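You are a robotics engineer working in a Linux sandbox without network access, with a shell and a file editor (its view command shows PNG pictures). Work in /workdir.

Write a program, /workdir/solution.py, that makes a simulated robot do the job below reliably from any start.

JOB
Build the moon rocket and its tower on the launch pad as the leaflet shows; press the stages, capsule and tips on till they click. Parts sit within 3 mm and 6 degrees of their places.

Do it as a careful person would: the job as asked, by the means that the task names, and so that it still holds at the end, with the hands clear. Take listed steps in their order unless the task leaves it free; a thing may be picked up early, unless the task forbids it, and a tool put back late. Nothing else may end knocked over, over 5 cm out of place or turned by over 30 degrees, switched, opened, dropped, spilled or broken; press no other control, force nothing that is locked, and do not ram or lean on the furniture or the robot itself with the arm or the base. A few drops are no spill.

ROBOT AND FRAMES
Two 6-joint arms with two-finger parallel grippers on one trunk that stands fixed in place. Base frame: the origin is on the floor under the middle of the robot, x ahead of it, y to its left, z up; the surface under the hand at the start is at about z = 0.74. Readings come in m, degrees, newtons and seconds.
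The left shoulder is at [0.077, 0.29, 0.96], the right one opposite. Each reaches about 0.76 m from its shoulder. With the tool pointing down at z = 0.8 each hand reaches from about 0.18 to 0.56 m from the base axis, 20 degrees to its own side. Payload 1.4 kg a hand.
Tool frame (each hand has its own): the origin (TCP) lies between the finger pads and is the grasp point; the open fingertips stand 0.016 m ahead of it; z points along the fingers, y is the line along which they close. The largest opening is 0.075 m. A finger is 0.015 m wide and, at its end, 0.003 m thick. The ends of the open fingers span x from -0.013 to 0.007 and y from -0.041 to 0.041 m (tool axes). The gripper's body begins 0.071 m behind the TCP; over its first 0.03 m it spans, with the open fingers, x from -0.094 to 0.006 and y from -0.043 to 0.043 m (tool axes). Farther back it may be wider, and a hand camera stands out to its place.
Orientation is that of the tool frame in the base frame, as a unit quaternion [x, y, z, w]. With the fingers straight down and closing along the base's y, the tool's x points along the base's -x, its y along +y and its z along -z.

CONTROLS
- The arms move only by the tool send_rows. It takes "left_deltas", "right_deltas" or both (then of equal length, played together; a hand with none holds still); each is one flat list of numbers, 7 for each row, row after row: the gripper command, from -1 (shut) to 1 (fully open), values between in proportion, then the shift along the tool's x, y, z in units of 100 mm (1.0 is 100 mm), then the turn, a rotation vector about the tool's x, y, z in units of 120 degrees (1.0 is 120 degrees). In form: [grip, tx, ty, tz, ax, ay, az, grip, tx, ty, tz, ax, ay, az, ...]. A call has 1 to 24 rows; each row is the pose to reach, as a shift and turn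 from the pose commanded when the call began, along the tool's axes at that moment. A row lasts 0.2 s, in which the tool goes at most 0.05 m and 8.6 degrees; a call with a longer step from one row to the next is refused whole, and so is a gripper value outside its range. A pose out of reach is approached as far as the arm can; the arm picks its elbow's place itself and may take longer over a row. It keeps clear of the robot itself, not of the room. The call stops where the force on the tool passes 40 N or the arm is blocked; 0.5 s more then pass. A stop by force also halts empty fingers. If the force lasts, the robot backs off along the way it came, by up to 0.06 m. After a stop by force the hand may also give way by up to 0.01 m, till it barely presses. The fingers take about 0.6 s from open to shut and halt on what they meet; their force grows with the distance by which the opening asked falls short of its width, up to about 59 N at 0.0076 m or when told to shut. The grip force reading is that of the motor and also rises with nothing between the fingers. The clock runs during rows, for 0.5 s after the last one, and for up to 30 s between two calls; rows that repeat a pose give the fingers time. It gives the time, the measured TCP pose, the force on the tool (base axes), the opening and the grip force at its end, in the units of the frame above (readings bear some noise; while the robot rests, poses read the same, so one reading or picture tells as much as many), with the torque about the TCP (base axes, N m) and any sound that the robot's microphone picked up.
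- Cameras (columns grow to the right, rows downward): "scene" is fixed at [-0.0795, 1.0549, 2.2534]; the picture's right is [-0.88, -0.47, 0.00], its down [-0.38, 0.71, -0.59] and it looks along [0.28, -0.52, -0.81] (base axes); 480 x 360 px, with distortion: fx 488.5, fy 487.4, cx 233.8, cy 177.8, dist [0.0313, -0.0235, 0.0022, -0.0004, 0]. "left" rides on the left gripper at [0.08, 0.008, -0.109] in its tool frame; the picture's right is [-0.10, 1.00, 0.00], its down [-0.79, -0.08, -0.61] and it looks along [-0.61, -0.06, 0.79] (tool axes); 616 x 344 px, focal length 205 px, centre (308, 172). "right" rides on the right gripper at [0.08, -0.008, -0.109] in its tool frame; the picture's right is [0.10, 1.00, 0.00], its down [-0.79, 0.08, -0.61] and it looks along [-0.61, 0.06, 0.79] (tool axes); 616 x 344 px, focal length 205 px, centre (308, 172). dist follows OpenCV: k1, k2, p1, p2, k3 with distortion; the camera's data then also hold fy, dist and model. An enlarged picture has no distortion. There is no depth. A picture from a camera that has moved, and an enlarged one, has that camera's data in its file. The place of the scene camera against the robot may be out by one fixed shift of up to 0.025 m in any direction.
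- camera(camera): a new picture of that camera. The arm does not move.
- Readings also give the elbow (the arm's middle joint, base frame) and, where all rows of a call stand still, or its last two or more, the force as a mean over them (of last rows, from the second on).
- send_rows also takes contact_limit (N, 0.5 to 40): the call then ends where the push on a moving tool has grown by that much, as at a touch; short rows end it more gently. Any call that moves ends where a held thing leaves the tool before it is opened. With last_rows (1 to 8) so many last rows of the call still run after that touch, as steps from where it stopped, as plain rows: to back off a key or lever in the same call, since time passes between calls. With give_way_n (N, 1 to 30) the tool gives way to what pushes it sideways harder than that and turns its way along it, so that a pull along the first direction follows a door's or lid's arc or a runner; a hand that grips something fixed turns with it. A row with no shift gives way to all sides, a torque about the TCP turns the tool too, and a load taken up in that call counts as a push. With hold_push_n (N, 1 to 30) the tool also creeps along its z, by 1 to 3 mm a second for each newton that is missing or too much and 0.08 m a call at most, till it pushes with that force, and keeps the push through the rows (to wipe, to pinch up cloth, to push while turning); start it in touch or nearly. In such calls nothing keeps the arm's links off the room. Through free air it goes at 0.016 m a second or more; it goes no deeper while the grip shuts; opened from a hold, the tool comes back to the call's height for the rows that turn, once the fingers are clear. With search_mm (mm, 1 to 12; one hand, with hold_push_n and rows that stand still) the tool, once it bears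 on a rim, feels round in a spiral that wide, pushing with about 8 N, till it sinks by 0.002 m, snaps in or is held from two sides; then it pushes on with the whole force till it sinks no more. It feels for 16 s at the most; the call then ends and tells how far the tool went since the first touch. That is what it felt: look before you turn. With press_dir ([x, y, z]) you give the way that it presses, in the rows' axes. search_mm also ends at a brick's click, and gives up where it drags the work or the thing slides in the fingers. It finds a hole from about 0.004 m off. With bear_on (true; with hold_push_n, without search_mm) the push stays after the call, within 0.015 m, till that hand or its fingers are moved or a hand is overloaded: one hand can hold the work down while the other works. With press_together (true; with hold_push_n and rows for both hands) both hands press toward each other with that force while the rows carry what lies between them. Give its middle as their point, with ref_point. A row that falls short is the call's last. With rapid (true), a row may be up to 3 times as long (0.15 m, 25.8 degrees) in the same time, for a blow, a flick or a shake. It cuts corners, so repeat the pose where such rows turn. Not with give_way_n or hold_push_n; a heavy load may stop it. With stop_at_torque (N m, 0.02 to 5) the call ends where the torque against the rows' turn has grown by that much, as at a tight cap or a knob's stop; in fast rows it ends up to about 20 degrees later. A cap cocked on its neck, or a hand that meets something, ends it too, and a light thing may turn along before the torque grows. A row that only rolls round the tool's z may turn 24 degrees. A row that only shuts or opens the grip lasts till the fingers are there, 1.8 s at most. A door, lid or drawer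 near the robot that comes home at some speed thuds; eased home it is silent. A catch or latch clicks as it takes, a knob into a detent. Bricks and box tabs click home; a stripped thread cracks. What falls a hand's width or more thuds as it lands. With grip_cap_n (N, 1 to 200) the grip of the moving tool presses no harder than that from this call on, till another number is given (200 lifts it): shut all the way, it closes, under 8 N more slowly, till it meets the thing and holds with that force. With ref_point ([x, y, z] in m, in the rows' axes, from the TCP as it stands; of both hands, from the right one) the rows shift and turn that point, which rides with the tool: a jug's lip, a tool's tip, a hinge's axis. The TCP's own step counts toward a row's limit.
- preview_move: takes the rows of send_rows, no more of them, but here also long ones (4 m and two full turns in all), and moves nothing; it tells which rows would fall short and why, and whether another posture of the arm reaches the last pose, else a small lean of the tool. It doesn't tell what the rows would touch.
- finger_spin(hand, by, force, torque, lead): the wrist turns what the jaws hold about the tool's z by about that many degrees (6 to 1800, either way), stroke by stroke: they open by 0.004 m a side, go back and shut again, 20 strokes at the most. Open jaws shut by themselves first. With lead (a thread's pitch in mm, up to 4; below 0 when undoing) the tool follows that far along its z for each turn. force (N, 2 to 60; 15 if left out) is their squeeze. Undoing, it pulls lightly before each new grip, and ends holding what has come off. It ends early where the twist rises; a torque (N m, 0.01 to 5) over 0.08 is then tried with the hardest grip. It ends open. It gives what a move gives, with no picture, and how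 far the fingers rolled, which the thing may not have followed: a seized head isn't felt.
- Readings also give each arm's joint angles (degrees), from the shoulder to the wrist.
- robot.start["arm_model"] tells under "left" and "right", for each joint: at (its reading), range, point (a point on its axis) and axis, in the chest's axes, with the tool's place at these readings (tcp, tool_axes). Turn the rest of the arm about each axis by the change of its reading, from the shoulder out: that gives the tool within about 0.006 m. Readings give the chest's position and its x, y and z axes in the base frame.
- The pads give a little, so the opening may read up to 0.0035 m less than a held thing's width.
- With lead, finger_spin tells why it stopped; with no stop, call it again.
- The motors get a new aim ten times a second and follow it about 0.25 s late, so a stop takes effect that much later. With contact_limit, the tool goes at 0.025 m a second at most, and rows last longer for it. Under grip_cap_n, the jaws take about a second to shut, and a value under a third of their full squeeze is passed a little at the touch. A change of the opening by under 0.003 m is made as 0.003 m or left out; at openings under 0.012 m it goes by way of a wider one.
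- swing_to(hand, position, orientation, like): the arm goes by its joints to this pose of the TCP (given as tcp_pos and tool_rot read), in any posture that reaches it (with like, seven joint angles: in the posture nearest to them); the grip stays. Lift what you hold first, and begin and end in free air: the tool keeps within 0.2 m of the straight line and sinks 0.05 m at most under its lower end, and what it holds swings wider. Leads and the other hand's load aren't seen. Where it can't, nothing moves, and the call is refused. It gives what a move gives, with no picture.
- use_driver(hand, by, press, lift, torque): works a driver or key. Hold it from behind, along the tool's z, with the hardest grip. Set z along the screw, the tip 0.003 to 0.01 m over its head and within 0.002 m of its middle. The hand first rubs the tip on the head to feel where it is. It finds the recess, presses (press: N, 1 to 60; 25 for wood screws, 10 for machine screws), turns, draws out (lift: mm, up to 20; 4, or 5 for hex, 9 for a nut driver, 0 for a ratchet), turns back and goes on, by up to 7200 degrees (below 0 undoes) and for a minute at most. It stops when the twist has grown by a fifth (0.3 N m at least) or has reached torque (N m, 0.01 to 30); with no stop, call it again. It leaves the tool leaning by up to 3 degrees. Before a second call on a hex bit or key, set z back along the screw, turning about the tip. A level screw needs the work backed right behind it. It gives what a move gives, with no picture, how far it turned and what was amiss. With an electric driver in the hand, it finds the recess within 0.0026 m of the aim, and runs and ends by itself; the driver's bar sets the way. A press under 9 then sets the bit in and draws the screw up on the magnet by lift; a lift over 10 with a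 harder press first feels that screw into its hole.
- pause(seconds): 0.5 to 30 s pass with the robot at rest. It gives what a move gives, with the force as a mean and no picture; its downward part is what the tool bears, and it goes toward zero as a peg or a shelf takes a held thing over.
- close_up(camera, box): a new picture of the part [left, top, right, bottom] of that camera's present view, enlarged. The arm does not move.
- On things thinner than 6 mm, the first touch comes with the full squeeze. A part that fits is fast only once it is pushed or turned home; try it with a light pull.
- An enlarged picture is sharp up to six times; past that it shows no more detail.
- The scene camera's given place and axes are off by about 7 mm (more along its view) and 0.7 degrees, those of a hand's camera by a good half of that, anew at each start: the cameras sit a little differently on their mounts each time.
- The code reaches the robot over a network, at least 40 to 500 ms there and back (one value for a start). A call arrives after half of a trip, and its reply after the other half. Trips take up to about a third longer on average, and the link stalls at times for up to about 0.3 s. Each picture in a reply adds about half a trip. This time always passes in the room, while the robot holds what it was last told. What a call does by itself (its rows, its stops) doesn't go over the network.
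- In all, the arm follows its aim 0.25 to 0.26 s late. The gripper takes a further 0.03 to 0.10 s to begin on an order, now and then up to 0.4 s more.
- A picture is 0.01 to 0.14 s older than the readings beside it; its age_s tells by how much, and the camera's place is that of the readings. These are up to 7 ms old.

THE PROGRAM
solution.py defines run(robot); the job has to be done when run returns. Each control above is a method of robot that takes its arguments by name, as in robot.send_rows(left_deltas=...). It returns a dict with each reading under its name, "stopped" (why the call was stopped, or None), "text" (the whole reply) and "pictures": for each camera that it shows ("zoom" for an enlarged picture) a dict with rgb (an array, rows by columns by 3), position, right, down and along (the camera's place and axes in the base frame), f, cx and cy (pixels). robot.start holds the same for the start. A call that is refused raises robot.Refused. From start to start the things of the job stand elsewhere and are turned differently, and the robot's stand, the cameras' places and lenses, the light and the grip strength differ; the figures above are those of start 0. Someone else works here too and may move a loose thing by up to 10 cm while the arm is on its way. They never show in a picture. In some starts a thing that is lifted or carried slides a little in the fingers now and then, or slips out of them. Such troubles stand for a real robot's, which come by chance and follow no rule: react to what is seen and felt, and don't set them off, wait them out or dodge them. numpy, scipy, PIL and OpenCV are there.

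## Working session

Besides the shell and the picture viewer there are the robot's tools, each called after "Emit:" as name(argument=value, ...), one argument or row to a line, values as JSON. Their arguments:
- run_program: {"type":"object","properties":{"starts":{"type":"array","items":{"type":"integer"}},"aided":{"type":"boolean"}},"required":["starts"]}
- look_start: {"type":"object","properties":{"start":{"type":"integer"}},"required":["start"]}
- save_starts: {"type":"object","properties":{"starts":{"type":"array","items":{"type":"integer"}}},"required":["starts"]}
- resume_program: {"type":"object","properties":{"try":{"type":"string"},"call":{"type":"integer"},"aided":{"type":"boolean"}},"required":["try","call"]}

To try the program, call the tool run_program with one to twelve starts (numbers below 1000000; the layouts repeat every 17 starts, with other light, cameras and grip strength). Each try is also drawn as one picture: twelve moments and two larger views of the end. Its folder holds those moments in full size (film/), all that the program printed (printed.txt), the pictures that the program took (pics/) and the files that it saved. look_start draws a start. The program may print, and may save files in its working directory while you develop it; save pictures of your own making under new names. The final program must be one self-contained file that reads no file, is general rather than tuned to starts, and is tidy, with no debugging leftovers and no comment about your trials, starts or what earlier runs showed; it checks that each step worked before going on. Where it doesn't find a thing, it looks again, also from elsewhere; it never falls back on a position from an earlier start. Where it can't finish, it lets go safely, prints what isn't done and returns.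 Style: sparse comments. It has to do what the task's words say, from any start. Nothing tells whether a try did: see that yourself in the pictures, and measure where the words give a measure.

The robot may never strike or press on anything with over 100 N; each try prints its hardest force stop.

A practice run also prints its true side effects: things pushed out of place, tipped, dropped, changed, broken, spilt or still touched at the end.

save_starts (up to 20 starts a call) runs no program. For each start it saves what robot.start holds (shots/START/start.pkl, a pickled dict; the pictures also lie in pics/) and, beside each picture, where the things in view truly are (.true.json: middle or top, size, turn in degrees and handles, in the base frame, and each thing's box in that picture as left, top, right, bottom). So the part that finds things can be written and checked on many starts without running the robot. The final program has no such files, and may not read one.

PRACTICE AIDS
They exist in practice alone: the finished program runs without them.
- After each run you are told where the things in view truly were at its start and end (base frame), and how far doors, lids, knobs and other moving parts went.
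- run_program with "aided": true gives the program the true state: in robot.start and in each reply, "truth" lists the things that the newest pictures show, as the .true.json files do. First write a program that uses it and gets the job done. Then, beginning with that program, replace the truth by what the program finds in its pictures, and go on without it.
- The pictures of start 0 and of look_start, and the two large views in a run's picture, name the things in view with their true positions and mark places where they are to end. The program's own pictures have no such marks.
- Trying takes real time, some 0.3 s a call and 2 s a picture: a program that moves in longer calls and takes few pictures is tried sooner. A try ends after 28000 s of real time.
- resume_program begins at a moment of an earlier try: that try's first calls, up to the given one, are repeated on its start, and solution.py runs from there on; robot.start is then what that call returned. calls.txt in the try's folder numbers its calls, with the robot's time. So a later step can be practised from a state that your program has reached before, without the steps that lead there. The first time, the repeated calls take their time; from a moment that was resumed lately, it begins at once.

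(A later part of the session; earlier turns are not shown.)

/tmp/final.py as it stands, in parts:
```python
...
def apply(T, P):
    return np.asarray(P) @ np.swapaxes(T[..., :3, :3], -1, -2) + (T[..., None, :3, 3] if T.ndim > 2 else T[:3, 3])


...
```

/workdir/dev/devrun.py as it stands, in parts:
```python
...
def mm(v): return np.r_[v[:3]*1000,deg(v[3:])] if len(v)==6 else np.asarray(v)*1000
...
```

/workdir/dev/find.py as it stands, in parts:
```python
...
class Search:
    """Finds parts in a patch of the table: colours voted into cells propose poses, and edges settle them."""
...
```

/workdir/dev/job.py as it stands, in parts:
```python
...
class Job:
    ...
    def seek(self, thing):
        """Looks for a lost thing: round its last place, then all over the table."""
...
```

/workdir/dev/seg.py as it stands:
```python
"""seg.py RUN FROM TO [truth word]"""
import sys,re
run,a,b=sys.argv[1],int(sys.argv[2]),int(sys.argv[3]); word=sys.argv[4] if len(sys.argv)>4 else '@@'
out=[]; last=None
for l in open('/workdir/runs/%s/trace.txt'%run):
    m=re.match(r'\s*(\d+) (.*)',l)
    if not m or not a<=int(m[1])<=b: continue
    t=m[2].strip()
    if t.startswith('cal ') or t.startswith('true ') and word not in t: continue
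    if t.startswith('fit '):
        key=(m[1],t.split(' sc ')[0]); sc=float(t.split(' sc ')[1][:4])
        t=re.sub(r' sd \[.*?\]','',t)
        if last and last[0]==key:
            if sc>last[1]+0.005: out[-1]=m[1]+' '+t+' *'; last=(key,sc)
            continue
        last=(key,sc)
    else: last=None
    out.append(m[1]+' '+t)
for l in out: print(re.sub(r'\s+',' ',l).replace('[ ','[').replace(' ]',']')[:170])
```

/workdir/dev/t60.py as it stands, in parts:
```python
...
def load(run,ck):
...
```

```bash
cd /workdir/dev; cat plan.py; cat arm.py
```

```text
from find import *
from arm import *

TRUNK = Shape().box(-200, 140, -420, 420, 0, 950, False).done()
BACK, LIFT = 0.05, 0.018
HOP = 1.0


def hand_spheres():
    """Rows of x, y, z and radius in the tool's frame, and the side to which the opening moves the sphere."""
    rows = []
    for z in (16, 12.5, 9, 5, 1, -3, -8, -13, -19, -26, -34, -43, -53, -62):
        thick = np.interp(z, (-55, -12.5, 16), (25.5, 7.7, 2.9)) / 2
        far = np.interp(z, (-52, -45, -35, -25, -15, -5, 5, 17.5), (-95, -80, -61, -48, -37, -28, -19, -8))
        for t in np.linspace(0, 1, 4 if z > 10 else 6):
            r = max(1.45, thick * (1 - 0.5 * t))
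            rows += [((6 - r) * (1 - t) + (far + r) * t, side * r, z, r, side / MM) for side in (-1, 1)]
    rows += [(x, y, -79, 15, 0) for x in np.linspace(-83, -5, 5) for y in np.linspace(-32, 32, 4)]
    rows += [(-44, 0, z, 36, 0) for z in range(-110, -200, -28)] + [(x, 0, -125, 15, 0) for x in (0, 20, 40, 60)]
    return np.array(rows + [(x, y, z, 20, 0) for x, z in ((80, -119), (91, -137)) for y in (-14, 14)]) * MM


HAND = hand_spheres()
LIMB_RADII = np.array([50, 42, 42, 42, 42, 47, 35, 35, 35, 35, 35]) * MM


def hand_points(T, opening):
    columns = np.concatenate([T[..., :3, :], T[..., :3, 1:2] * np.asarray(opening)[..., None, None] / 2], -1)
    return np.swapaxes(columns @ np.c_[HAND[:, :3], np.ones(len(HAND)), HAND[:, 4]].T, -1, -2)


def limb_points(arm, q):
    """Centres of spheres along the forearm and the wrist."""
    F = arm.cal.base() @ np.stack(frames(arm.hand, q + arm.cal.p[6:12])[2:5:2])
    forearm = [(0, 0, 0)] + [(-FORE_OFF, 0, z) for z in np.linspace(0.04, FORE, 5)]
    return np.concatenate([apply(F[0], forearm), apply(F[1], np.outer(np.linspace(-0.07, 0.07, 5), EX))], -2)


class Space:
    """The room and the bodies in it, as obstacles."""

    def __init__(self, room, bodies):
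        self.room = room
        self.bodies = [(shape, inv(T), P.min(0), P.max(0)) for shape, T in bodies for P in [apply(T, shape.points)]]

    def clearance(self, P, radii, most=0.02, floor=2.5):
        """The least distance of each set of spheres; that from the floor counts so many times, or not at all."""
        radii = radii + np.zeros(P.shape[1])
        lows, highs = P - radii[:, None] - most, P + radii[:, None] + most
        d = np.minimum((P[..., 2] - self.room.floor(P, 0.003) - radii) * floor, most) if floor else np.full(P.shape[:2], most)
        lowest, highest = lows.min((0, 1), initial=9), highs.max((0, 1), initial=-9)
        for shape, back, low, high in self.bodies:
            if (lowest < high).all() and (highest > low).all():
                near = lows[..., 2] < high[2]
                for k in (0, 1):
                    near &= (lows[..., k] < high[k]) & (highs[..., k] > low[k])
                i, j = np.divmod(np.flatnonzero(near), len(radii))
                if len(i):
                    d[i, j] = np.minimum(d[i, j], shape.distance(apply(back, P[i, j])) - radii[j])
        return d.min(-1)

    def hand(self, T, opening, **options):
        opening = np.broadcast_to(opening, len(T))
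        return np.concatenate([self.clearance(hand_points(T[k:k + 200], opening[k:k + 200]), HAND[:, 3], **options)
                               for k in range(0, len(T) + 1, 200)])

    def along(self, arm, qs):
        """Clearance of the whole arm and of what it holds, at each set of joint angles."""
        T, options = arm.tool(qs), dict(most=0.03, floor=1)
        d = np.minimum(self.hand(T, max(arm.opening, arm.width), **options), self.clearance(limb_points(arm, qs), LIMB_RADII, **options))
        if arm.held:
            d = np.minimum(d, self.clearance(apply(T @ arm.hold, arm.held.kind.skin), 0.0, **options))
        return d

    def route(self, arm, goal):
        """Joint angles to pass on a free way to the goal; None if there is none."""
        ends, rng = np.array([arm.q, goal]), np.random.default_rng(1)
        T = arm.tool(ends)
        tight = self.along(arm, ends) - 0.001
        vias = [[q] for q in ends]
        for q, Te, out in zip(ends, T, vias):
            for height in (0.04, 0.09, 0.16):
                out += [arm.joints(shift(z=height) @ Te), arm.joints(shift(z=height / 2) @ Te @ shift(z=-height / 2))]
            out += [q + (rad([0, -10, 90, 70, 0, 0]) - q) * (0, k, k, k, k, 0) for k in (0.3, 0.6, 1)]
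            out += [q + rng.normal(rad([0, -12, -8, 0, 0, 0]), rad([15, 10, 12, 15, 15, 25])) for _ in range(8)]
        known = {}

        def slack(a, b):
            if (id(a), id(b)) not in known:
                qs = np.linspace(a, b, int(np.abs(b - a).max() / rad(2.5)) + 2)
                apart = norm(arm.tool(qs)[:, None, :3, 3] - T[:, :3, 3], axis=2) + 0.05 * np.abs(qs[:, None] - ends).max(2)
                known[id(a), id(b)] = (self.along(arm, qs) - np.minimum((tight + 0.15 * apart).min(1), 0.025)).min()
            return known[id(a), id(b)]

        ways = [[vias[0][0], a, b, vias[1][0]] for a, b in product(*vias) if min(joint_room(a), joint_room(b)) >= 0]
        ways.sort(key=lambda way: norm(np.diff(way, axis=0) * (1, 1, 1, 0.6, 0.5, 0.4), axis=1).sum())
        for least in (0, -0.006):
            for way in ways:
                if all(slack(way[k], way[k + 1]) >= least for k in (0, 2, 1)):
                    return way[1:]
        return None


class Holds:
    """Ways to hold a kind of part: poses of the tool in the part's frame, with the width and a cost for each."""

    def __init__(self, kind, found):
        self.kind, (self.H, self.width, self.cost) = kind, map(np.array, zip(*found))
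        self.spins = turn(2, np.linspace(0, 2 * np.pi, kind.fold or 24, endpoint=False))

    def __add__(self, other):
        return Holds(self.kind, [hold for holds in (self, other) for hold in zip(holds.H, holds.width, holds.cost)])


def gripping(kind, grips, steepest, on_pad=((-1, 6), (-1, 11)), askew=()):
    """A grip is (x, y, lowest z, highest z, direction of closing, width, heights to aim at, cost), in mm and degrees."""
    found = []
    for x, y, low, high, closing, width, heights, cost in grips:
        line = np.array([(x, y, z) for z in np.arange(low + 0.25, high, 0.5)]) * MM
        for z, tilt, (across, depth) in product(heights, np.arange(-steepest, steepest + 1, 7.5), on_pad):
            H = shift(x * MM, y * MM, z * MM) @ turn(2, rad(closing - 90)) @ turn(1, rad(180 + tilt)) @ shift(-across * MM, 0, -depth * MM)
            u, _, w = apply(inv(H), line).T / MM
            touch = 0.5 * ((u > -8) & (u < 5.5) & (w > -10) & (w < 16)).sum()
            if touch >= min(6, (high - low) / 2):
                found.append((H, width * MM, cost + 0.5 * np.exp((6 - touch) / 3) + 0.04 * max(0, depth - 9) * abs(np.sin(rad(tilt)))))
    for angle, side, tilt, (across, depth) in product(askew, (-1, 1), (0, 15, -15, 30, -30, 37.5, -37.5, -45, -52.5), on_pad[1:]):
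        for A in turn(0, rad([side * angle, side * angle + 180])):
            P = kind.shape.points[np.abs(kind.shape.points[:, 0]) < 1e-6]
            along = P @ A[:3, 1]
            middle = (P[along < along.min() + 1e-4].mean(0) + P[along > along.max() - 1e-4].mean(0)) / 2
            H = shift(*middle) @ A @ turn(1, rad(90 + tilt)) @ shift(-across * MM, 0, -depth * MM)
            found.append((H, np.ptp(along), 0.5 + 0.04 * depth))

    def fits(H, width, _):
        P = hand_points(H @ shift(z=-np.array([0, 0.01, 0.025])), width + 0.001)
        return (kind.shape.distance(P) - HAND[:, 3] > 0.006 * (HAND[:, 4] == 0)).all()
    return Holds(kind, [hold for hold in found if fits(*hold)])


def bearing(kind, height, width, most_tilt, most_lean=0):
    """The fingertips stand on a ledge at either side of the part."""
    found = []
    for tilt, lean in product(*(np.arange(-most, most + 1, 7.5) for most in (most_tilt, most_lean))):
        H = turn(0, rad(lean)) @ turn(1, rad(180 + tilt))
        ends = apply(H, [(-0.0066, 0, 0.016), (0.0054, 0, 0.016)])
        lowest = np.average(ends, 0, np.exp(-ends[:, 2] / 0.002))
        found.append((shift(*height * MM * EZ - lowest) @ H, width * MM, 0.6 * (tilt / min(most_tilt, 30)) ** 2))
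    return Holds(kind, found)


def lying_flat(kind, z, width):
    """The fingertips stand on the mat at two edges of a thin part that lies on either face."""
    faces = shift(z=z * MM) @ turn(1, rad([90, -90]))
    return Holds(kind, [(F @ turn(2, yaw) @ H, width * MM, 2) for F in faces for yaw in (0, np.pi) for H in bearing(kind, -0.9, 0, 52.5).H])


HOLDS = {holds.kind: holds for holds in (
    gripping(TAIL, [(0, 0, 0, 48, c, 44, (28, 38), 0.001 * abs(c) + (c > 50)) for c in (-50, -25, 0, 25, 50, 75, 105)], 90),
    gripping(FIN, [(0, y, 12, top, c, 4, (top - 18, top - 10), 0.3 * (y > 10 and c == 0))
                   for y, top in ((-2, 54), (6, 46), (14, 36)) for c in (0, 180)], 52.5) + lying_flat(FIN, 20.3, 52),
    gripping(BOOSTER, [(0, 17, 12, 122, c, 25, (100, 112), 0) for c in (0, 180)] + [(0, 0, 12, 122, 90, 59, (35, 75, 95, 112), 0.15)]
             + [(0, 0, 12, 122, 90 + c, 25 + 34 * np.cos(rad(c)), (35, 70, 105), 0.5 + abs(c) / 40) for c in (-16, -8, 8, 16)], 90),
    gripping(FIRST, [(0, 0, 10, 84, 90, 44, (45, 62, 75), 0), (0, 0, 84, 108, 90, 24, (92, 99), 0.1)], 105),
    gripping(YOKE, [(0, 0, 0, 14, c, 44, (7, 9, 11), 0.005 * abs(c - 90)) for c in (75, 90, 105)], 52.5),
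    gripping(TIP, [(0, 0, 0, 14, 90, 25, (7, 9, 11), 0)], 157.5, ((-1, 6), (-1, 11), (-1, 13)), (67, 90)),
    gripping(SECOND, [(0, 0, 26, 46, 90, 35, (36, 40), 0), (0, 0, 0, 14, 90, 44, (7, 10), 0.15)], 157.5, askew=(65, 90)),
    gripping(CAPSULE, [(0, 0, 0, 11, 90, 35, (5.5, 7, 9), 0)], 157.5, ((-1, 6), (-1, 11), (1, 14)), (90,)),
    gripping(SPIKE, [(0, 0, 0, 16, 90, 15, (8, 11), 0)], 157.5, ((-1, 6), (-1, 11), (-1, 13), (2.5, 13), (-5, 13)), (75, 90)),
    gripping(TOWER, [(0, 0, 0, 170, 90, 22, (115, 140, 158), 0), (0, 0, 0, 170, 90, 22, (20, 55, 85), 1.5)], 90))}
LEDGES = {holds.kind: holds for holds in (
    bearing(FIRST, 84, 27, 45), bearing(TIP, 32, 8, 7.5, 22.5), bearing(SECOND, 46, 19, 45),
    bearing(CAPSULE, 27, 9.5, 45), bearing(SPIKE, 19.5, 10, 30, 15))}
LEANS = {TIP: (7, 14, 21), SPIKE: (4, 8), CAPSULE: (10, 20, 30), SECOND: (7, 14)}


class Planner:
    """Chooses the arm and hold that take a part to its seat, by way of free spots on the mat where needed."""

    def __init__(self, arms, holds, spaces):
        self.arms, self.kind, self.holds, self.spaces = arms, holds.kind, holds, spaces

    def rate(self, poses, step=None, among=True, rise=None):
        """The cost of each arm's being at each of the part's poses with each hold, at the step's seat or else on the table."""
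        holds, around = self.holds, self.spaces[None]
        rise, tight, press, care = (rise or step.rise, 0.0025, 0.3 * step.clicks, 1) if step else (LIFT, 0.004, 0, 0.4)
        cost = np.full((len(poses), len(self.arms), len(holds.H)), np.inf)
        level = poses[:, 2, :3] @ holds.H[:, :3, 1].T
        i, j = np.nonzero((poses[:, 2, :3] @ holds.H[:, :3, 2].T < -0.25) & (np.abs(level) < 0.55) & among)
        T = poses[i] @ holds.H[j]
        lowest = T[:, 2, :3] @ HAND[:, :3].T + T[:, 2, 3:] + np.outer(T[:, 2, 1] * holds.width[j] / 2, HAND[:, 4]) - HAND[:, 3]
        keep = lowest.min(1) > around.room.floor(poses[i, :3, 3], -0.03) - 0.002
        i, j, T = i[keep], j[keep], T[keep]
        q = np.array([arm.joints(T) for arm in self.arms])
        keep = (joint_room(q) > rad(5)).any(0)
        i, j, T, q, free = i[keep], j[keep], T[keep], q[:, keep], np.full(keep.sum(), 1.0)
        for up, back, widen in ((0, 0, 0.004), (0, 0, 0), (0, 0.015, 0.004), (0, 0.04, 0.004), (LIFT, 0, 0)):
            free = np.minimum(free, around.hand(shift(z=up) @ T @ shift(z=-back), holds.width[j] + widen))
            keep = free > -0.003
            i, j, T, q, free = i[keep], j[keep], T[keep], q[:, keep], free[keep]
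        for a, arm in enumerate(self.arms):
            room = leeway(arm.hand, np.array([q[a], arm.joints(T @ shift(z=-BACK)), arm.joints(shift(z=rise) @ T)])).min(0)
            k = np.nonzero(room > rad(4))[0]
            limbs = limb_points(arm, q[a, k])
            wide = np.minimum(self.spaces[arm].clearance(limbs, LIMB_RADII, floor=1),
                              self.spaces[arm, 'robot'].hand(T[k], holds.width[j[k]], floor=0))
            lever = norm(limbs[:, 5, :2] - poses[i[k], :2, 3], axis=1)
            foot = inv(holds.H[j[k]] @ arm.eye)[:, :3, 3]
            cramped = 1.5 * np.exp(-free[k] / tight) + 3 * (free[k] < 0.0003) + 3 * (free[k] < -0.0012)
            cramped += np.where(wide > 0.004, np.exp(-np.abs(wide) / 0.005), np.inf)
            strained = (1.2 + 0.8 * care) * np.exp((rad(36) - q[a, k, 2]) / rad(7)) + 0.8 * np.exp((rad(4) - room[k]) / rad(7))
            slanted = 2 * level[i[k], j[k]] ** 2 + 0.3 * (1 + T[k, 2, 2]) + press * (lever / 0.1) ** 2
            blind = 2 * care * np.maximum(0, T[k, 2, :3] @ arm.eye[:3, 2] + 0.4)
            blind += 1.5 * (foot[:, 1] < -0.76 * foot[:, 2]) * (step is not None and rise == step.rise)
            cost[i[k], a, j[k]] = cramped + strained + slanted + blind
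        return cost.reshape(len(poses), -1)

    def spots(self, count):
        space = self.spaces[None]
        P = lattice(space.room.low + 0.03, space.room.high - 0.025, 0.01, MAT_Z + 0.012).reshape(-1, 3)
        free = space.clearance(P[:, None], 0.0, 0.08, 0)
        between = np.mean([arm.cal.base()[:3, 3] + BASE[arm.hand] for arm in self.arms], 0) + 0.32 * EX
        worth = np.where(free > norm(self.kind.shape.high[:2]) * 0.75 + 0.014, free - 0.2 * norm((P - between)[:, :2], axis=1), -np.inf)
        out = []
        while len(out) < count and worth.max() > -np.inf:
            out.append((*P[np.argmax(worth), :2], MAT_Z))
            worth[norm(P - P[np.argmax(worth)], axis=1) < 0.045] = -np.inf
        return out

    def stopovers(self, spot, rest):
        """For each way to rest at the spot: the costs of picking up and of setting down, and the poses to set down."""
        kind, spins, upright = self.kind, self.holds.spins, rest[2, 2] > 0.99
        yaws = np.arange(0, 2 * np.pi / (kind.fold or 24) - 0.01 if upright else 6.28, rad(22.5 if upright else 30))
        states = shift(*spot) @ turn(2, yaws) @ rest
        free = self.spaces[None].clearance(apply(states, kind.skin) + EZ * 0.001, 0.0, floor=0)
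        out = []
        for state, room in zip(states[free > 0.008], free[free > 0.008]):
            poses = state @ spins
            pick = self.rate(poses) + np.exp(-room / 0.006)
            place = pick + upright * 10 * np.exp(-15 * (kind.shape.high - kind.shape.middle)[:2].min() / kind.shape.middle[2])
            for lean in LEANS.get(kind, ()) if upright else ():
                for side in (-1, 1):
                    tipped = turn(1, rad(side * lean))
                    leaning = shift(z=-apply(tipped, kind.shape.points)[:, 2].min()) @ state @ spins @ tipped
                    flat = (side * self.holds.H[:, 0, 2] > 0.7) & (place.min(0).reshape(len(self.arms), -1).min(0) > 1)
< truncated lines 245-266 >
... part looks the same."""
        lying = not self.kind.fold and abs(T[2, 2]) < 0.99
        return (frame_z(T[:3, 2], -EZ, T[:3, 3]) if lying else T) @ self.holds.spins

    def access(self, T, step=None):
        """What the best hold on the part costs where it is."""
        return (self.rate(self.turned(T), step) + self.fees(())).min()

    def plan(self, T, seat, step, shunned=(), taker=None):
        """The first move: arm, hold, the part's pose as it is taken and as it is left, and how it will rest.

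        With a taker, the planner for things as they stand now, the part is only put by for a later step."""
        kind, spins = self.kind, self.holds.spins
        fee, start, end = self.fees(shunned), (taker or self).rate(self.turned(T)), self.rate(seat @ spins, step)
        stops = [(np.full(len(fee), np.inf), end.min(0), (seat @ spins)[end.argmin(0)], None)]
        batches = [(spot, kind.rests[0]) for spot in self.spots(10)] + [(spot, rest) for spot in self.spots(4) for rest in kind.lying]
        for k in range(len(batches) + 1):
            pick, place, onward = np.array([s[0] for s in stops]), np.array([s[1] for s in stops]), np.r_[0, [np.inf] * (len(stops) - 1)]
            for _ in range(3):
                onward[1:] = (pick + fee + (place + onward[:, None]).min(0)).min(1)[1:]
            onward[0] = np.inf if taker else 0
            total = start.min(0) + fee + (place + onward[:, None]).min(0)
            if k == len(batches) or total.min() < 2.1 + (0.9 + 0.1 * k) * (k > 2):
                break
            stops += self.stopovers(*batches[k])
        best = np.argmin(total)
        if np.isinf(total[best]):
            return None
        stop = stops[np.argmin(place[:, best] + onward)]
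        a, j = divmod(best, len(self.holds.H))
        taken = self.turned(T)[np.argmin(start[:, best])]
        return Move(self.arms[a], self.holds.H[j], self.holds.width[j], taken, stop[2][best], stop[3], total[best])

    def way_out(self, arm):
        """A move that leaves the part on the mat as it now sits in the fingers."""
        self.arms, self.holds = [arm], Holds(self.kind, [(inv(arm.hold), arm.width + 0.001, 0)])
        stops = [(place[0] + 0.7 * (rest[2, 2] < 0.99) + 3 * norm((state - arm.tool())[:2, 3]), end[0], state) for spot in self.spots(5)
                 for rest in self.kind.rests[:1] + self.kind.lying for _, place, end, state in self.stopovers(spot, rest)]
        cost, end, state = min(stops, key=lambda s: s[0], default=(np.inf, None, None))
        return Move(arm, self.holds.H[0], arm.width, None, end, state, cost) if cost < np.inf else None


class Move:
    def __init__(self, arm, H, width, start, end, rest, cost):
        self.arm, self.H, self.width, self.start, self.end, self.rest, self.cost = arm, H, width, start, end, rest, cost
from room import *

STIFFNESS = np.array([80.0, 80, 80, 10.5, 10.5, 10.5])
DRAG = rad([[-0.27, -1.0, -0.56, -0.42, -0.38, -0.35], [0.29, 0.72, 0.42, 0.42, 0.4, 0.35]])
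OPEN, SQUEEZE = 0.075, 24
WIDTH, HEIGHT, FOCAL = 616, 344, 205


class Setback(Exception):
    """A move went wrong; it is planned anew."""
    weight = 1


class Puzzle(Setback):
    """A part is not to be found or not to be reached; it is looked for anew."""
    weight = 7


class Impasse(Exception):
    """The job cannot be finished."""


class Arm:
    """One arm, driven in joint space; q is where the joints are, aim where they are told to be."""

    def __init__(self, robot, hand):
        self.robot, self.hand = robot, hand
        self.cal, self.eye = Calibration(hand), MOUNT[hand]
        self.q = read_joints(robot.start, hand)
        self.aim, self.play = self.q.copy(), np.zeros(6)
        self.opening, self.width = OPEN, robot.start[hand + '_width']
        self.force, self.clicked, self.stopped = np.zeros(3), False, None
        self.held, self.hold, self.cast, self.bias = None, None, np.zeros(2), np.zeros(6)
        self.at_rest, self.doubt = True, 0.0

    def tool(self, q=None):
        """The true pose of the TCP, now or at the given joint readings."""
        return (self.cal.camera(self.q, self.play) if q is None else self.cal.camera(q)) @ inv(self.eye)

    def joints(self, T):
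        """Joint readings that bring the TCP to the true pose T."""
        q = ik(self.hand, inv(self.cal.base()) @ T @ (self.eye @ inv(self.cal.mount())))
        return q - self.cal.bend(q - self.cal.bend(q))

    def take(self, reply, path=()):
        for q in (*path, read_joints(reply, self.hand)):
            self.play = np.clip(self.play + (q - self.q) / PLAY, -1, 1)
            self.q = q
        self.width = reply[self.hand + '_width']
        self.force = np.array(reply.get(self.hand + '_mean force', reply[self.hand + '_contact_force']))
        self.clicked |= any(sound in str(reply.get('heard')) for sound in ('snap', 'click'))
        if reply['stopped']:
            self.aim, self.doubt = self.q.copy(), 4.0
        if 'crash' in str(reply.get('heard')):
            raise Impasse('something has broken')
        if self.held and (self.width < 0.0015 or 'left the tool' in str(reply['stopped'])):
            thing, self.held = self.held, None
            thing.T, thing.lost = self.tool() @ self.hold, True
            raise Setback('the %s has slipped out of the fingers' % thing.kind.name)

    def send(self, aims, opening=None, **options):
        """One row for each set of joint angles. False if the robot stopped on the way."""
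        self.opening = self.opening if opening is None else float(np.clip(opening, 0, OPEN))
        aims = np.clip(aims, Q_MIN, Q_MAX)
        for chunk in np.array_split(aims, (len(aims) + 23) // 24):
            D = inv(fk(self.hand, self.aim)) @ fk(self.hand, chunk)
            rows = np.c_[np.full(len(D), 2 * self.opening / OPEN - 1), D[:, :3, 3] / 0.1, deg(logr(D[:, :3, :3])) / 120]
            try:
                reply = self.robot.send_rows(**{self.hand + '_deltas': rows.ravel().tolist()}, **options)
            except self.robot.Refused as why:
                raise Setback('a move was refused: %s' % why)
            far = np.abs(chunk[-1] - self.aim).max() > rad(4) and norm(reply[self.hand + '_contact_force']) < 5
            self.aim, self.at_rest, self.stopped = chunk[-1], False, reply['stopped']
            self.take(reply, chunk[:-1] + read_joints(reply, self.hand) - chunk[-1] if far and not reply['stopped'] else ())
            if self.stopped:
                self.rest()
                return False
        return True

    def follow(self, path, speed=0.04, opening=None, free=True, **options):
        """Along a polyline of joint angles, at so many m a row, easing in and out and allowing for friction."""
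        nodes = np.vstack([self.q, path])
        dense = np.vstack([nodes[:1]] + [np.linspace(a, b, 13)[1:] for a, b in zip(nodes, nodes[1:])])
        T = fk(self.hand, dense)
        step = inv(T[:-1]) @ T[1:]
        length = np.maximum(norm(step[:, :3, 3], axis=1), norm(logr(step[:, :3, :3]), axis=1) * 0.04 / rad(7))
        along = np.r_[0, np.cumsum(length + 1e-9)]
        count = int(np.ceil(along[-1] / speed + 2))
        k = np.arange(count)
        pace = np.minimum(1, np.minimum((k + 0.7) / 2, (count - k - 0.5) / 2.5))
        at = np.cumsum(pace) / pace.sum() * along[-1]
        qs = np.stack([np.interp(at, along, column) for column in dense.T], 1)
        self.bias = self.bias * np.exp(-np.abs(qs[-1] - self.q).max() / rad(25))
        lead, aims = self.aim - self.q, []
        for a, b in zip(np.vstack([self.q, qs]), qs):
            wanted = np.where(b > a, DRAG[1], DRAG[0]) + self.bias
            lead = lead + (wanted - lead) * np.minimum(1, np.abs(b - a) / rad(0.05))
            aims.append(b + lead)
        done = self.send(self.spaced(aims), opening, **options)
        if done and free:
            # A stop leaves the robot's aim unknown; it is learnt from how the next moves end.
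            self.doubt /= 1 + self.doubt
            self.aim = self.aim - self.doubt * (qs[-1] - self.q)
            self.bias = np.clip(self.bias + 0.4 * (1 - self.doubt) * (qs[-1] - self.q), -rad(1), rad(1))
        return done

    def travel(self, way):
        """Through free air. Ending well off means that the robot's aim is not the one kept here."""
        done = self.follow(way, 0.03 if self.held else 0.04)
        off = gap(self.tool(), self.tool(way[-1]))
        if done and (norm(off[:3]) > 0.013 or norm(off[3:]) > rad(1.5)):
            self.aim, self.doubt = self.aim - 0.8 * (way[-1] - self.q), 1.0
            done = self.follow(way[-1:], 0.02)
        return done

    def spaced(self, aims):
        """The same aims, with rows put in where a step would be too long."""
        out = [self.aim]
        for aim in aims:
            step = gap(fk(self.hand, out[-1]), fk(self.hand, aim))
            n = int(max(norm(step[:3]) / 0.047, norm(step[3:]) / rad(8.1)) + 1)
            out += list(np.linspace(out[-1], aim, n + 1)[1:])
        return np.array(out[1:])

    def line(self, T, speed=0.02, opening=None, free=True):
        A = self.tool()
        step = gap(A, T)
        count = int(norm(step[:3]) / 0.015) + 1
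        path = self.joints(np.array([moved(A, step * k / count) for k in range(1, count + 1)]))
        path = path[~np.isnan(path).any(1)]
        return len(path) > 0 and self.follow(path + self.slack(path[-1]), speed, opening, free)

    def reach(self, T, speed):
        """A straight move that has to arrive."""
        for _ in range(2):
            if not self.line(T, speed):
                break
            if norm(gap(self.tool(), T)[:3]) < 0.007:
                return
        raise Setback('the %s hand did not get there' % self.hand)

    def settle(self, T, within, tries=3):
        """Each short move ends a little off anew, the more so as the arm is stretched."""
        for k in range(tries):
            allowed = within * 1.3 ** k * np.interp(self.q[2], rad([36, 45, 65]), (3.5, 1.6, 1))
            if norm(gap(self.tool(), T) * np.repeat([1, 0.04], 3)) > allowed:
                self.line(T, 0.006)

    def feel_down(self, T, height):
        """Lowers the hand toward the pose till it is held back, then eases off."""
        for z in np.arange(height, -0.012, -0.006):
            self.line(shift(z=z) @ T, 0.004, free=False)
            above = (self.tool() - T)[2, 3]
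            if above > z + 0.006:
                return self.line(shift(z=above - 0.002) @ T, 0.003, free=False)

    def push(self, T, forces, point=None, opening=None):
        """Aims so far beyond the pose that the point, or else what is held, presses with each of the forces in turn."""
        q = self.joints(T)
        if np.isnan(q).any():
            raise Setback('the %s hand cannot press there' % self.hand)
        J = jacobian(self.hand, q, (T @ self.hold)[:3, 3] if point is None else point)
        down, forces = np.linalg.solve(J, -np.eye(6)[2]), np.array(forces)
        lead = DRAG.mean(0) + np.clip(down / 0.5, -1, 1) * np.diff(DRAG, axis=0) / 2 * (forces[:, 2:] < 0)
        return self.send(self.spaced(q + forces @ J[:3] / STIFFNESS + lead + self.bias), opening)

    def slack(self, q):
        """What a joint has to go beyond q for its link to get there."""
        return -self.cal.p[24:30] * np.sign(q - self.q - self.cal.p[24:30] * self.play)

    def grip(self, opening, rows=2):
        return self.send([self.aim] * rows, opening, grip_cap_n=SQUEEZE)

    def rest(self):
        for _ in range(0 if self.at_rest else 5):
            before = self.q
            self.take(self.robot.pause(seconds=0.5))
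            if np.abs(self.q - before).max() < rad(0.15):
                break
        self.at_rest = True

    def picture(self, centre=(WIDTH / 2, HEIGHT / 2), zoom=1.0):
        self.rest()
        if zoom < 1.05:
            picture = self.robot.camera(camera=self.hand)['pictures'][self.hand]
        else:
            half = np.array([WIDTH, HEIGHT]) / zoom / 2
            centre = np.clip(centre, half, (WIDTH, HEIGHT) - half)
            picture = self.robot.close_up(camera=self.hand, box=[*(centre - half).tolist(), *(centre + half).tolist()])['pictures']['zoom']
        view = View(picture, self.cal.camera(self.q, self.play), self.cast)
        view.near = [(gripper_shape(self.width), view.T @ inv(self.eye), -0.0015)]
        return view

    def pixels(self, P, C=None):
        P = apply(inv(self.cal.camera(self.q, self.play) if C is None else C), P)
        return P[..., :2] / np.maximum(P[..., 2:], 0.01) * FOCAL + (WIDTH / 2, HEIGHT / 2)

    def look(self, P, margin=8, most=6.0):
        """The most enlarged picture that holds the points."""
        uv = np.clip(self.pixels(P), 0, (WIDTH, HEIGHT))
        low, high = uv.min(0) - margin, uv.max(0) + margin
        return self.picture((low + high) / 2, min(most, *((WIDTH, HEIGHT) / (high - low))))

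    def tiles(self):
        return [self.picture((u, v), 2.2) for v in (78, 200) for u in (173, 443)]

    def recalibrate(self, views):
        """Sharpens the calibration by the mat's grid, where these fresh pictures show it."""
        found = grid_pose(views, views[0].T)
        if found and norm(gap(views[0].T, found[0])[3:]) < rad(1.5):
            self.cal.seen.append((self.q, self.play, *found))
            self.cal.fit()
        return [v.posed(self.cal.camera(self.q, self.play)) for v in views]

    def calibrate(self, stops):
        """First calibration from the pictures of several stops. Returns those pictures, placed by the grid."""
        grids = [None] * len(stops)
        for k in [*range(len(stops))] * 2:
            q, play, views = stops[k]
            found = None if grids[k] else grid_pose(views, self.cal.camera(q, play))
            if found and (found[1] > 0.02 or self.cal.seen):
                grids[k] = found
                self.cal.seen.append((q, play, *found))
                self.cal.fit(True)
        out = []
        for (q, play, views), found in zip(stops, grids):
            C = self.cal.camera(q, play)
            error = gap(C, found[0] if found else C)
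            out += [v.posed(moved(C, np.r_[wrap(error[:2], 0.01), error[2:]])) for v in views]
        fingers, bare = gripper_shape(self.width), [v.posed(np.eye(4)) for v in out[:12]]
        for v in bare:
            v.near = []
        steps = sorted(lattice((-0.01, -0.008), (0.011, 0.009), 0.004).reshape(-1, 3) @ self.eye[:3, :3], key=norm)
        self.eye = inv(fit_round(fingers, inv(self.eye), 0.68, steps, bare, (0.004,) * 3 + (0.012,) * 3, 0.005).T)
        self.cast = colour_cast(out)
        for v in out:
            v.cast, v.near = self.cast, [(fingers, v.T @ inv(self.eye), -0.0015)]
        return out

    def shift_frame(self, step):
        self.cal.seen = [(q, play, shift(*step) @ C, *rest) for q, play, C, *rest in self.cal.seen]
        self.cal.p[:2] += step
        self.cal.mean[:2] += step
```

```bash
cd /workdir/dev; mkdir -p old10; cp *.py old10/; cat > t62.py <<'E'
import t60,sys
from t60 import *
job=load(sys.argv[1],int(sys.argv[2])); thing=[t for t in job.things if t.lost][0]; t0=time.time()
judge=Search.judge
def j2(s,kind,T,views,*a):
    f=judge(s,kind,T,views,*a)
    if f.margin>-0.1: print('   ',kind.name,s.level,'m %.2f sc %.2f n %d'%(f.margin,f.score,f.count),mm(apply(f.T,kind.shape.middle)),'tilt %.0f'%deg(np.arccos(f.T[2,2])),'yaw %.0f'%deg(np.arctan2(f.T[1,0],f.T[0,0])))
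    return f
Search.judge=j2
st=Search.settle
def s2(s,kind,poses):
    print(' settle',len(poses),[(int(round(deg(np.arccos(T[2,2])))),int(deg(np.arctan2(T[1,0],T[0,0])))) for T in poses][:40])
    return st(s,kind,poses)
Search.settle=s2
try: job.seek(thing)
except StopIteration: print('out of pictures')
print(thing.kind.name,thing.lost,mm(apply(thing.T,thing.kind.shape.middle)),'tilt %.0f'%deg(np.arccos(thing.T[2,2])),'%.0fs'%(time.time()-t0))
E
python3 t62.py 048_start10 120; python3 t62.py 048_start10 94; python3 seg.py 048_start10 94 142 tail | cut -c1-170 | head -40
```

```text
 settle 26 [(0, 131), (0, 167), (0, 156), (0, 119), (0, 144), (0, 108), (90, -150), (90, -114), (0, 0), (90, 162), (0, 96), (90, -54), (90, -18), (90, 149), (90, -138), (90, 17), (90, -18), (90, 77), (90, -114), (90, -30), (90, 90), (90, 90), (90, 90), (90, 90), (90, 90), (90, 0)]
    tail unit None m 0.07 sc 0.45 n 415 [359.2 -56.7 772.4] tilt 0 yaw 91
    tail unit None m 0.07 sc 0.45 n 412 [359.1 -56.8 772.4] tilt 0 yaw 110
    tail unit None m 0.08 sc 0.46 n 411 [359.1 -56.7 772.4] tilt 0 yaw 122
    tail unit None m 0.08 sc 0.46 n 411 [359.1 -56.8 772.4] tilt 1 yaw 122
 settle 27 [(90, 138), (90, 126), (90, -114), (90, 77), (90, -126), (90, 150), (90, 48), (90, -12), (90, 114), (90, -102), (90, 65), (90, -24), (90, 162), (90, 53), (90, 65), (90, 102), (90, 65), (90, -18), (90, -36), (90, -42), (90, 90), (90, 90), (90, 90), (90, 0), (90, 90), (90, 90), (0, 0)]
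    tail unit None m 0.18 sc 0.56 n 163 [358.3 -58.7 770.8] tilt 1 yaw -1
    tail unit None m 0.04 sc 0.42 n 108 [355.3 -72.4 770. ] tilt 90 yaw 79
    tail unit None m 0.02 sc 0.40 n 130 [353.1 -71.5 770.8] tilt 90 yaw 48
    tail unit None m 0.19 sc 0.57 n 163 [358.1 -59.1 770.4] tilt 1 yaw 1
 settle 26 [(0, 131), (0, 167), (0, 156), (0, 119), (0, 144), (0, 108), (90, -150), (90, -114), (0, 0), (90, 162), (0, 96), (90, -54), (90, -18), (90, 149), (90, -138), (90, 17), (90, -18), (90, 77), (90, -114), (90, -30), (90, 90), (90, 90), (90, 90), (90, 90), (90, 90), (90, 0)]
    tail unit None m 0.07 sc 0.45 n 415 [359.2 -56.7 772.4] tilt 0 yaw 91
    tail unit None m 0.07 sc 0.45 n 412 [359.1 -56.8 772.4] tilt 0 yaw 110
    tail unit None m 0.08 sc 0.46 n 411 [359.1 -56.7 772.4] tilt 0 yaw 122
    tail unit None m 0.08 sc 0.46 n 411 [359.1 -56.8 772.4] tilt 1 yaw 122
 settle 27 [(90, 138), (90, 126), (90, -114), (90, 77), (90, -126), (90, 150), (90, 48), (90, -12), (90, 114), (90, -102), (90, 65), (90, -24), (90, 162), (90, 53), (90, 65), (90, 102), (90, 65), (90, -18), (90, -36), (90, -42), (90, 90), (90, 90), (90, 90), (90, 0), (90, 90), (90, 90), (0, 0)]
    tail unit None m 0.18 sc 0.56 n 163 [358.3 -58.7 770.8] tilt 1 yaw -1
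    tail unit None m 0.04 sc 0.42 n 108 [355.3 -72.4 770. ] tilt 90 yaw 79
    tail unit None m 0.02 sc 0.40 n 130 [353.1 -71.5 770.8] tilt 90 yaw 48
    tail unit None m 0.19 sc 0.57 n 163 [358.1 -59.1 770.4] tilt 1 yaw 1
 settle 26 [(0, 156), (0, 144), (0, 167), (0, 131), (0, 119), (90, -114), (90, 162), (0, 96), (90, -54), (90, -18), (90, 149), (90, -138), (0, 108), (90, -30), (90, -30), (90, -126), (90, -66), (90, -114), (90, -30), (0, 0), (90, 90), (90, 90), (90, 0), (90, 90), (90, 90), (90, 90)]
    tail unit None m 0.06 sc 0.45 n 415 [359.2 -56.7 772.5] tilt 1 yaw 93
    tail unit None m 0.07 sc 0.45 n 412 [359.1 -56.8 772.4] tilt 0 yaw 110
    tail unit None m 0.08 sc 0.46 n 411 [359.1 -56.7 772.4] tilt 0 yaw 122
    tail unit None m 0.08 sc 0.46 n 411 [359.1 -56.8 772.4] tilt 1 yaw 122
 settle 25 [(0, 119), (0, 131), (0, 144), (0, 167), (0, 156), (0, 108), (0, 83), (90, 77), (90, 29), (90, 162), (90, -126), (90, 149), (0, 0), (0, 11), (0, 96), (90, -102), (90, -114), (90, 5), (90, 90), (0, 72), (90, 90), (90, 90), (90, 90), (90, 90), (90, 0)]
    tail unit None m 0.08 sc 0.46 n 417 [359.2 -56.7 772.5] tilt 0 yaw 86
    tail unit None m 0.13 sc 0.51 n 452 [359.  -57.  772.3] tilt 1 yaw 63
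    tail unit None m 0.07 sc 0.45 n 415 [359.2 -56.7 772.4] tilt 0 yaw 91
    tail unit None m 0.11 sc 0.49 n 458 [359.1 -56.8 772.5] tilt 0 yaw 60
 settle 25 [(90, -102), (0, 72), (0, 83), (0, 167), (90, -90), (0, 156), (90, -78), (90, -114), (90, 138), (0, 96), (0, 0), (90, -66), (90, -138), (90, -150), (90, 41), (90, -138), (90, -114), (90, -102), (90, 77), (90, 101), (90, 90), (90, 90), (90, 0), (90, 90), (90, 90)]
tail unit False [358.1 -59.1 772. ] tilt 0 4s
 settle 26 [(90, -138), (90, -150), (90, -114), (90, -162), (0, 156), (0, 167), (90, -102), (90, -114), (90, -126), (90, -126), (0, 0), (0, 144), (0, 131), (90, -18), (90, 114), (90, 174), (90, -174), (90, 138), (90, -102), (90, -54), (90, 90), (90, 0), (90, 90), (90, 90), (90, 90), (90, 90)]
    tail unit None m 0.08 sc 0.46 n 494 [355.2 -11.6 772.2] tilt 0 yaw 134
    tail unit None m 0.08 sc 0.46 n 492 [355.3 -11.6 772.3] tilt 0 yaw 148
    tail unit None m 0.09 sc 0.47 n 478 [355.3 -11.6 772.3] tilt 0 yaw 160
    tail unit None m 0.09 sc 0.47 n 476 [355.3 -11.6 772.3] tilt 0 yaw 165
 settle 26 [(90, -138), (90, -114), (0, 156), (90, -102), (90, -162), (0, 167), (90, -150), (0, 0), (0, 144), (0, 131), (90, 114), (90, 174), (90, -174), (90, 138), (90, -126), (90, -54), (90, -102), (0, 48), (90, -114), (90, 114), (90, 90), (90, 90), (90, 0), (90, 90), (90, 90), (90, 90)]
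    tail unit None m 0.14 sc 0.52 n 483 [355.2 -11.6 772. ] tilt 0 yaw 50
    tail unit None m 0.09 sc 0.47 n 493 [355.2 -11.7 772.2] tilt 0 yaw 134
    tail unit None m 0.08 sc 0.46 n 492 [355.3 -11.6 772.3] tilt 0 yaw 148
    tail unit None m 0.14 sc 0.52 n 483 [355.2 -11.6 772. ] tilt 0 yaw 50
 settle 26 [(90, -138), (90, -150), (90, -114), (90, -162), (0, 156), (0, 167), (90, -102), (90, -114), (90, -126), (90, -126), (0, 0), (0, 144), (0, 131), (90, -18), (90, 114), (90, 174), (90, -174), (90, 138), (90, -102), (90, -54), (90, 90), (90, 0), (90, 90), (90, 90), (90, 90), (90, 90)]
    tail unit None m 0.08 sc 0.46 n 494 [355.2 -11.6 772.2] tilt 0 yaw 134
    tail unit None m 0.08 sc 0.46 n 492 [355.3 -11.6 772.3] tilt 0 yaw 148
    tail unit None m 0.09 sc 0.47 n 478 [355.3 -11.6 772.3] tilt 0 yaw 160
    tail unit None m 0.09 sc 0.47 n 476 [355.3 -11.6 772.3] tilt 0 yaw 165
 settle 26 [(90, -138), (90, -114), (0, 156), (90, -102), (90, -162), (0, 167), (90, -150), (0, 0), (0, 144), (0, 131), (90, 114), (90, 174), (90, -174), (90, 138), (90, -126), (90, -54), (90, -102), (0, 48), (90, -114), (90, 114), (90, 90), (90, 90), (90, 0), (90, 90), (90, 90), (90, 90)]
    tail unit None m 0.14 sc 0.52 n 483 [355.2 -11.6 772. ] tilt 0 yaw 50
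    tail unit None m 0.09 sc 0.47 n 493 [355.2 -11.7 772.2] tilt 0 yaw 134
    tail unit None m 0.08 sc 0.46 n 492 [355.3 -11.6 772.3] tilt 0 yaw 148
    tail unit None m 0.14 sc 0.52 n 483 [355.2 -11.6 772. ] tilt 0 yaw 50
 settle 24 [(90, -138), (90, 90), (90, -150), (90, 65), (90, 77), (90, 90), (90, -126), (90, -102), (90, -162), (90, 5), (90, -114), (90, 65), (90, 90), (90, -102), (90, -126), (90, -78), (90, -90), (90, 77), (90, 17), (90, -66), (90, 90), (90, 0), (0, 0), (90, 90)]
    tail unit None m 0.08 sc 0.46 n 475 [355.3 -11.6 772.2] tilt 0 yaw 3
    tail unit None m -0.10 sc 0.28 n 489 [358.2   6.3 772.5] tilt 93 yaw 81
    tail unit None m 0.08 sc 0.46 n 474 [355.2 -11.6 772.2] tilt 0 yaw 3
 settle 27 [(90, 53), (90, -90), (90, 126), (90, 114), (90, -114), (0, 108), (90, -114), (0, 48), (90, -78), (90, 114), (0, 59), (0, 119), (90, 41), (90, -90), (0, 83), (90, 126), (0, 24), (90, 102), (90, 24), (0, 96), (90, 90), (90, 0), (90, 90), (0, 0), (90, 90), (90, 90), (90, 90)]
 settle 27 [(90, -138), (90, -114), (90, -114), (90, -150), (90, -18), (90, -102), (90, -126), (90, -174), (90, 138), (90, 174), (90, 138), (90, -162), (0, 167), (90, -150), (90, -54), (90, -114), (90, -78), (90, -90), (90, -102), (0, 83), (0, 0), (90, 90), (90, 0), (90, 90), (90, 90), (90, 90), (90, 90)]
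    tail unit None m 0.08 sc 0.46 n 496 [355.4 -11.6 772. ] tilt 0 yaw 86
    tail unit None m 0.08 sc 0.46 n 475 [355.3 -11.6 772.2] tilt 0 yaw 3
    tail unit None m 0.08 sc 0.47 n 476 [355.3 -11.6 772.2] tilt 0 yaw 170
    tail unit None m 0.09 sc 0.48 n 476 [355.2 -11.6 772.3] tilt 0 yaw 170
 settle 26 [(90, -138), (90, -150), (90, -114), (90, -162), (0, 156), (0, 167), (90, -102), (90, -114), (90, -126), (90, -126), (0, 0), (0, 144), (0, 131), (90, -18), (90, 114), (90, 174), (90, -174), (90, 138), (90, -102), (90, -54), (90, 90), (90, 0), (90, 90), (90, 90), (90, 90), (90, 90)]
    tail unit None m 0.08 sc 0.46 n 494 [355.2 -11.6 772.2] tilt 0 yaw 134
    tail unit None m 0.08 sc 0.46 n 492 [355.3 -11.6 772.3] tilt 0 yaw 148
    tail unit None m 0.09 sc 0.47 n 478 [355.3 -11.6 772.3] tilt 0 yaw 160
    tail unit None m 0.09 sc 0.47 n 476 [355.3 -11.6 772.3] tilt 0 yaw 165
 settle 26 [(90, -138), (90, -114), (0, 156), (90, -102), (90, -162), (0, 167), (90, -150), (0, 0), (0, 144), (0, 131), (90, 114), (90, 174), (90, -174), (90, 138), (90, -126), (90, -54), (90, -102), (0, 48), (90, -114), (90, 114), (90, 90), (90, 90), (90, 0), (90, 90), (90, 90), (90, 90)]
    tail unit None m 0.14 sc 0.52 n 483 [355.2 -11.6 772. ] tilt 0 yaw 50
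    tail unit None m 0.09 sc 0.47 n 493 [355.2 -11.7 772.2] tilt 0 yaw 134
    tail unit None m 0.08 sc 0.46 n 492 [355.3 -11.6 772.3] tilt 0 yaw 148
    tail unit None m 0.14 sc 0.52 n 483 [355.2 -11.6 772. ] tilt 0 yaw 50
 settle 24 [(90, -138), (90, 90), (90, -150), (90, 65), (90, 77), (90, 90), (90, -126), (90, -102), (90, -162), (90, 5), (90, -114), (90, 65), (90, 90), (90, -102), (90, -126), (90, -78), (90, -90), (90, 77), (90, 17), (90, -66), (90, 90), (90, 0), (0, 0), (90, 90)]
    tail unit None m 0.08 sc 0.46 n 475 [355.3 -11.6 772.2] tilt 0 yaw 3
    tail unit None m -0.10 sc 0.28 n 489 [358.2   6.3 772.5] tilt 93 yaw 81
    tail unit None m 0.08 sc 0.46 n 474 [355.2 -11.6 772.2] tilt 0 yaw 3
 settle 27 [(90, 53), (90, -90), (90, 126), (90, 114), (90, -114), (0, 108), (90, -114), (0, 48), (90, -78), (90, 114), (0, 59), (0, 119), (90, 41), (90, -90), (0, 83), (90, 126), (0, 24), (90, 102), (90, 24), (0, 96), (90, 90), (90, 0), (90, 90), (0, 0), (90, 90), (90, 90), (90, 90)]
 settle 27 [(90, -138), (90, -114), (90, -114), (90, -150), (90, -18), (90, -102), (90, -126), (90, -174), (90, 138), (90, 174), (90, 138), (90, -162), (0, 167), (90, -150), (90, -54), (90, -114), (90, -78), (90, -90), (90, -102), (0, 83), (0, 0), (90, 90), (90, 0), (90, 90), (90, 90), (90, 90), (90, 90)]
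    tail unit None m 0.08 sc 0.46 n 496 [355.4 -11.6 772. ] tilt 0 yaw 86
    tail unit None m 0.08 sc 0.46 n 475 [355.3 -11.6 772.2] tilt 0 yaw 3
    tail unit None m 0.08 sc 0.47 n 476 [355.3 -11.6 772.2] tilt 0 yaw 170
    tail unit None m 0.09 sc 0.48 n 476 [355.2 -11.6 772.3] tilt 0 yaw 170
 settle 24 [(90, -126), (90, -114), (90, 77), (90, -138), (90, -114), (90, -150), (90, 90), (90, 77), (90, 65), (90, 90), (90, -162), (90, 5), (90, -126), (90, -102), (90, -138), (90, 102), (90, 126), (90, 114), (90, 90), (90, -12), (90, 90), (0, 0), (90, 0), (90, 90)]
    tail unit None m -0.06 sc 0.32 n 471 [357.1  -8.9 771.3] tilt 3 yaw 1
    tail unit None m -0.10 sc 0.28 n 455 [369.4   3.2 768.5] tilt 92 yaw -132
    tail unit None m 0.08 sc 0.46 n 475 [355.2 -11.6 772.2] tilt 0 yaw 3
 settle 20 [(0, 131), (0, 72), (0, 0), (0, 83), (0, 96), (90, -78), (90, -126), (90, -66), (0, 24), (0, 48), (0, 108), (0, 36), (0, 11), (90, -90), (0, 119), (90, -162), (90, -42), (90, -138), (0, 59), (0, 144)]
 settle 25 [(90, 102), (90, 90), (90, 114), (90, -174), (0, 131), (90, 174), (90, 162), (90, -174), (90, -162), (90, 77), (0, 167), (90, 126), (0, 0), (90, 149), (90, 126), (90, -78), (90, 102), (90, -126), (90, 126), (0, 144), (90, 90), (90, 90), (90, 90), (90, 0), (90, 90)]
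    tail unit None m 0.08 sc 0.46 n 492 [355.3 -11.6 772.3] tilt 0 yaw 148
    tail unit None m 0.08 sc 0.46 n 494 [355.2 -11.6 772.2] tilt 0 yaw 134
    tail unit None m 0.08 sc 0.46 n 475 [355.3 -11.6 772.2] tilt 0 yaw 3
    tail unit None m 0.09 sc 0.47 n 493 [355.2 -11.7 772.3] tilt 0 yaw 134
tail unit False [355.2 -11.6 772. ] tilt 0 7s
94 line err [0.6 -1. 0.5 -0.2 0.1 -0.4] F [0.1 -0.1 -1.5] w 57.2
94 SETBACK DROPPED
94 seek
95 go left [-24. 30. 101. 37. 31. -81.]
102 go left [50. -20. 114. 50. -0. -0.]
103 go right [17. 11. 122. 24. -48. -96.]
110 go right [-12. -25. 120. 55. -0. -0.]
111 go left [-51. 46. 56. 77. -20. -92.]
116 fit measure tail unit sc 0.17 n 678 d [-0.3 -0.1 -0.1 -0.1 0.6 0.5] true [22.3 -12.6 -23.] y-129.0 t0
116 fit measure launch pad sc 0.68 n 950 d [0.1 -0.3 -0.1 0.1 -0.1 -0.1] true [-2.2 -1.8 -1.] y-13.0 t0
116 fit measure yoke sc 0.71 n 693 d [0.1 -0. 0.2 -0.1 -0.2 -0.] true [-0.3 -1.1 -0.2] y-101.0 t0
116 fit measure booster tip sc 0.79 n 153 d [0.2 -0.2 0.2 -0.4 -0.3 0.5] true [-0.9 -2.1 -0.2] y173.0 t101
116 SEARCH [('tail unit', array([355., -11., 748.]), 0)] lost []
116 PLAN t162 cpu31 tail unit [355.1 -11.2 748.] left cost 1.2 w44 tilt -15->-15 seat H[-1.9 1.6 43.5]
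117 go left [-45. 35. 90. 45. 10. 38.]
120 fit measure tail unit sc 0.20 n 240 d [-1.6 -1.1 -0.1 0.7 -0.9 0.6] true [5.5 -46.7 0.1] y-129.0 t0
120 SETBACK the tail unit is not where it was
120 seek
121 go left [-30. 49. 68. 63. 9. -64.]
127 go left [50. -20. 115. 50. -0. 0.]
128 go right [10. -5. 128. 29. -47. -40.]
134 go right [-12. -26. 120. 55. -0. -0.]
136 go left [-30. 27. 97. 43. 32. 89.]
141 fit measure tail unit sc 0.21 n 621 d [-0.1 -0. -0.6 0.5 -0.7 -1.2] true [4. -47.8 0.6] y-129.0 t0
141 fit measure launch pad sc 0.66 n 1343 d [-0.2 -0.3 -0.5 0.1 -0. 0.] true [-1.9 -1.9 -0.6] y-13.0 t0
141 fit measure yoke sc 0.67 n 735 d [-0.2 -0.2 0.1 -0.2 0. -0.] true [0. -0.9 -0.1] y-101.0 t0
141 fit measure booster tip sc 0.68 n 63 d [-0.3 -0. -0.2 -0.3 -0.1 2.4] true [-0.4 -2.3 0.2] y173.0 t101
141 SEARCH [('tail unit', array([359., -57., 748.]), 0)] lost []
141 PLAN t200 cpu34 tail unit [359.4 -56.9 748.] right cost 1.2 w44 tilt -23->-22 seat H[-0. 3.2 43.2]
```

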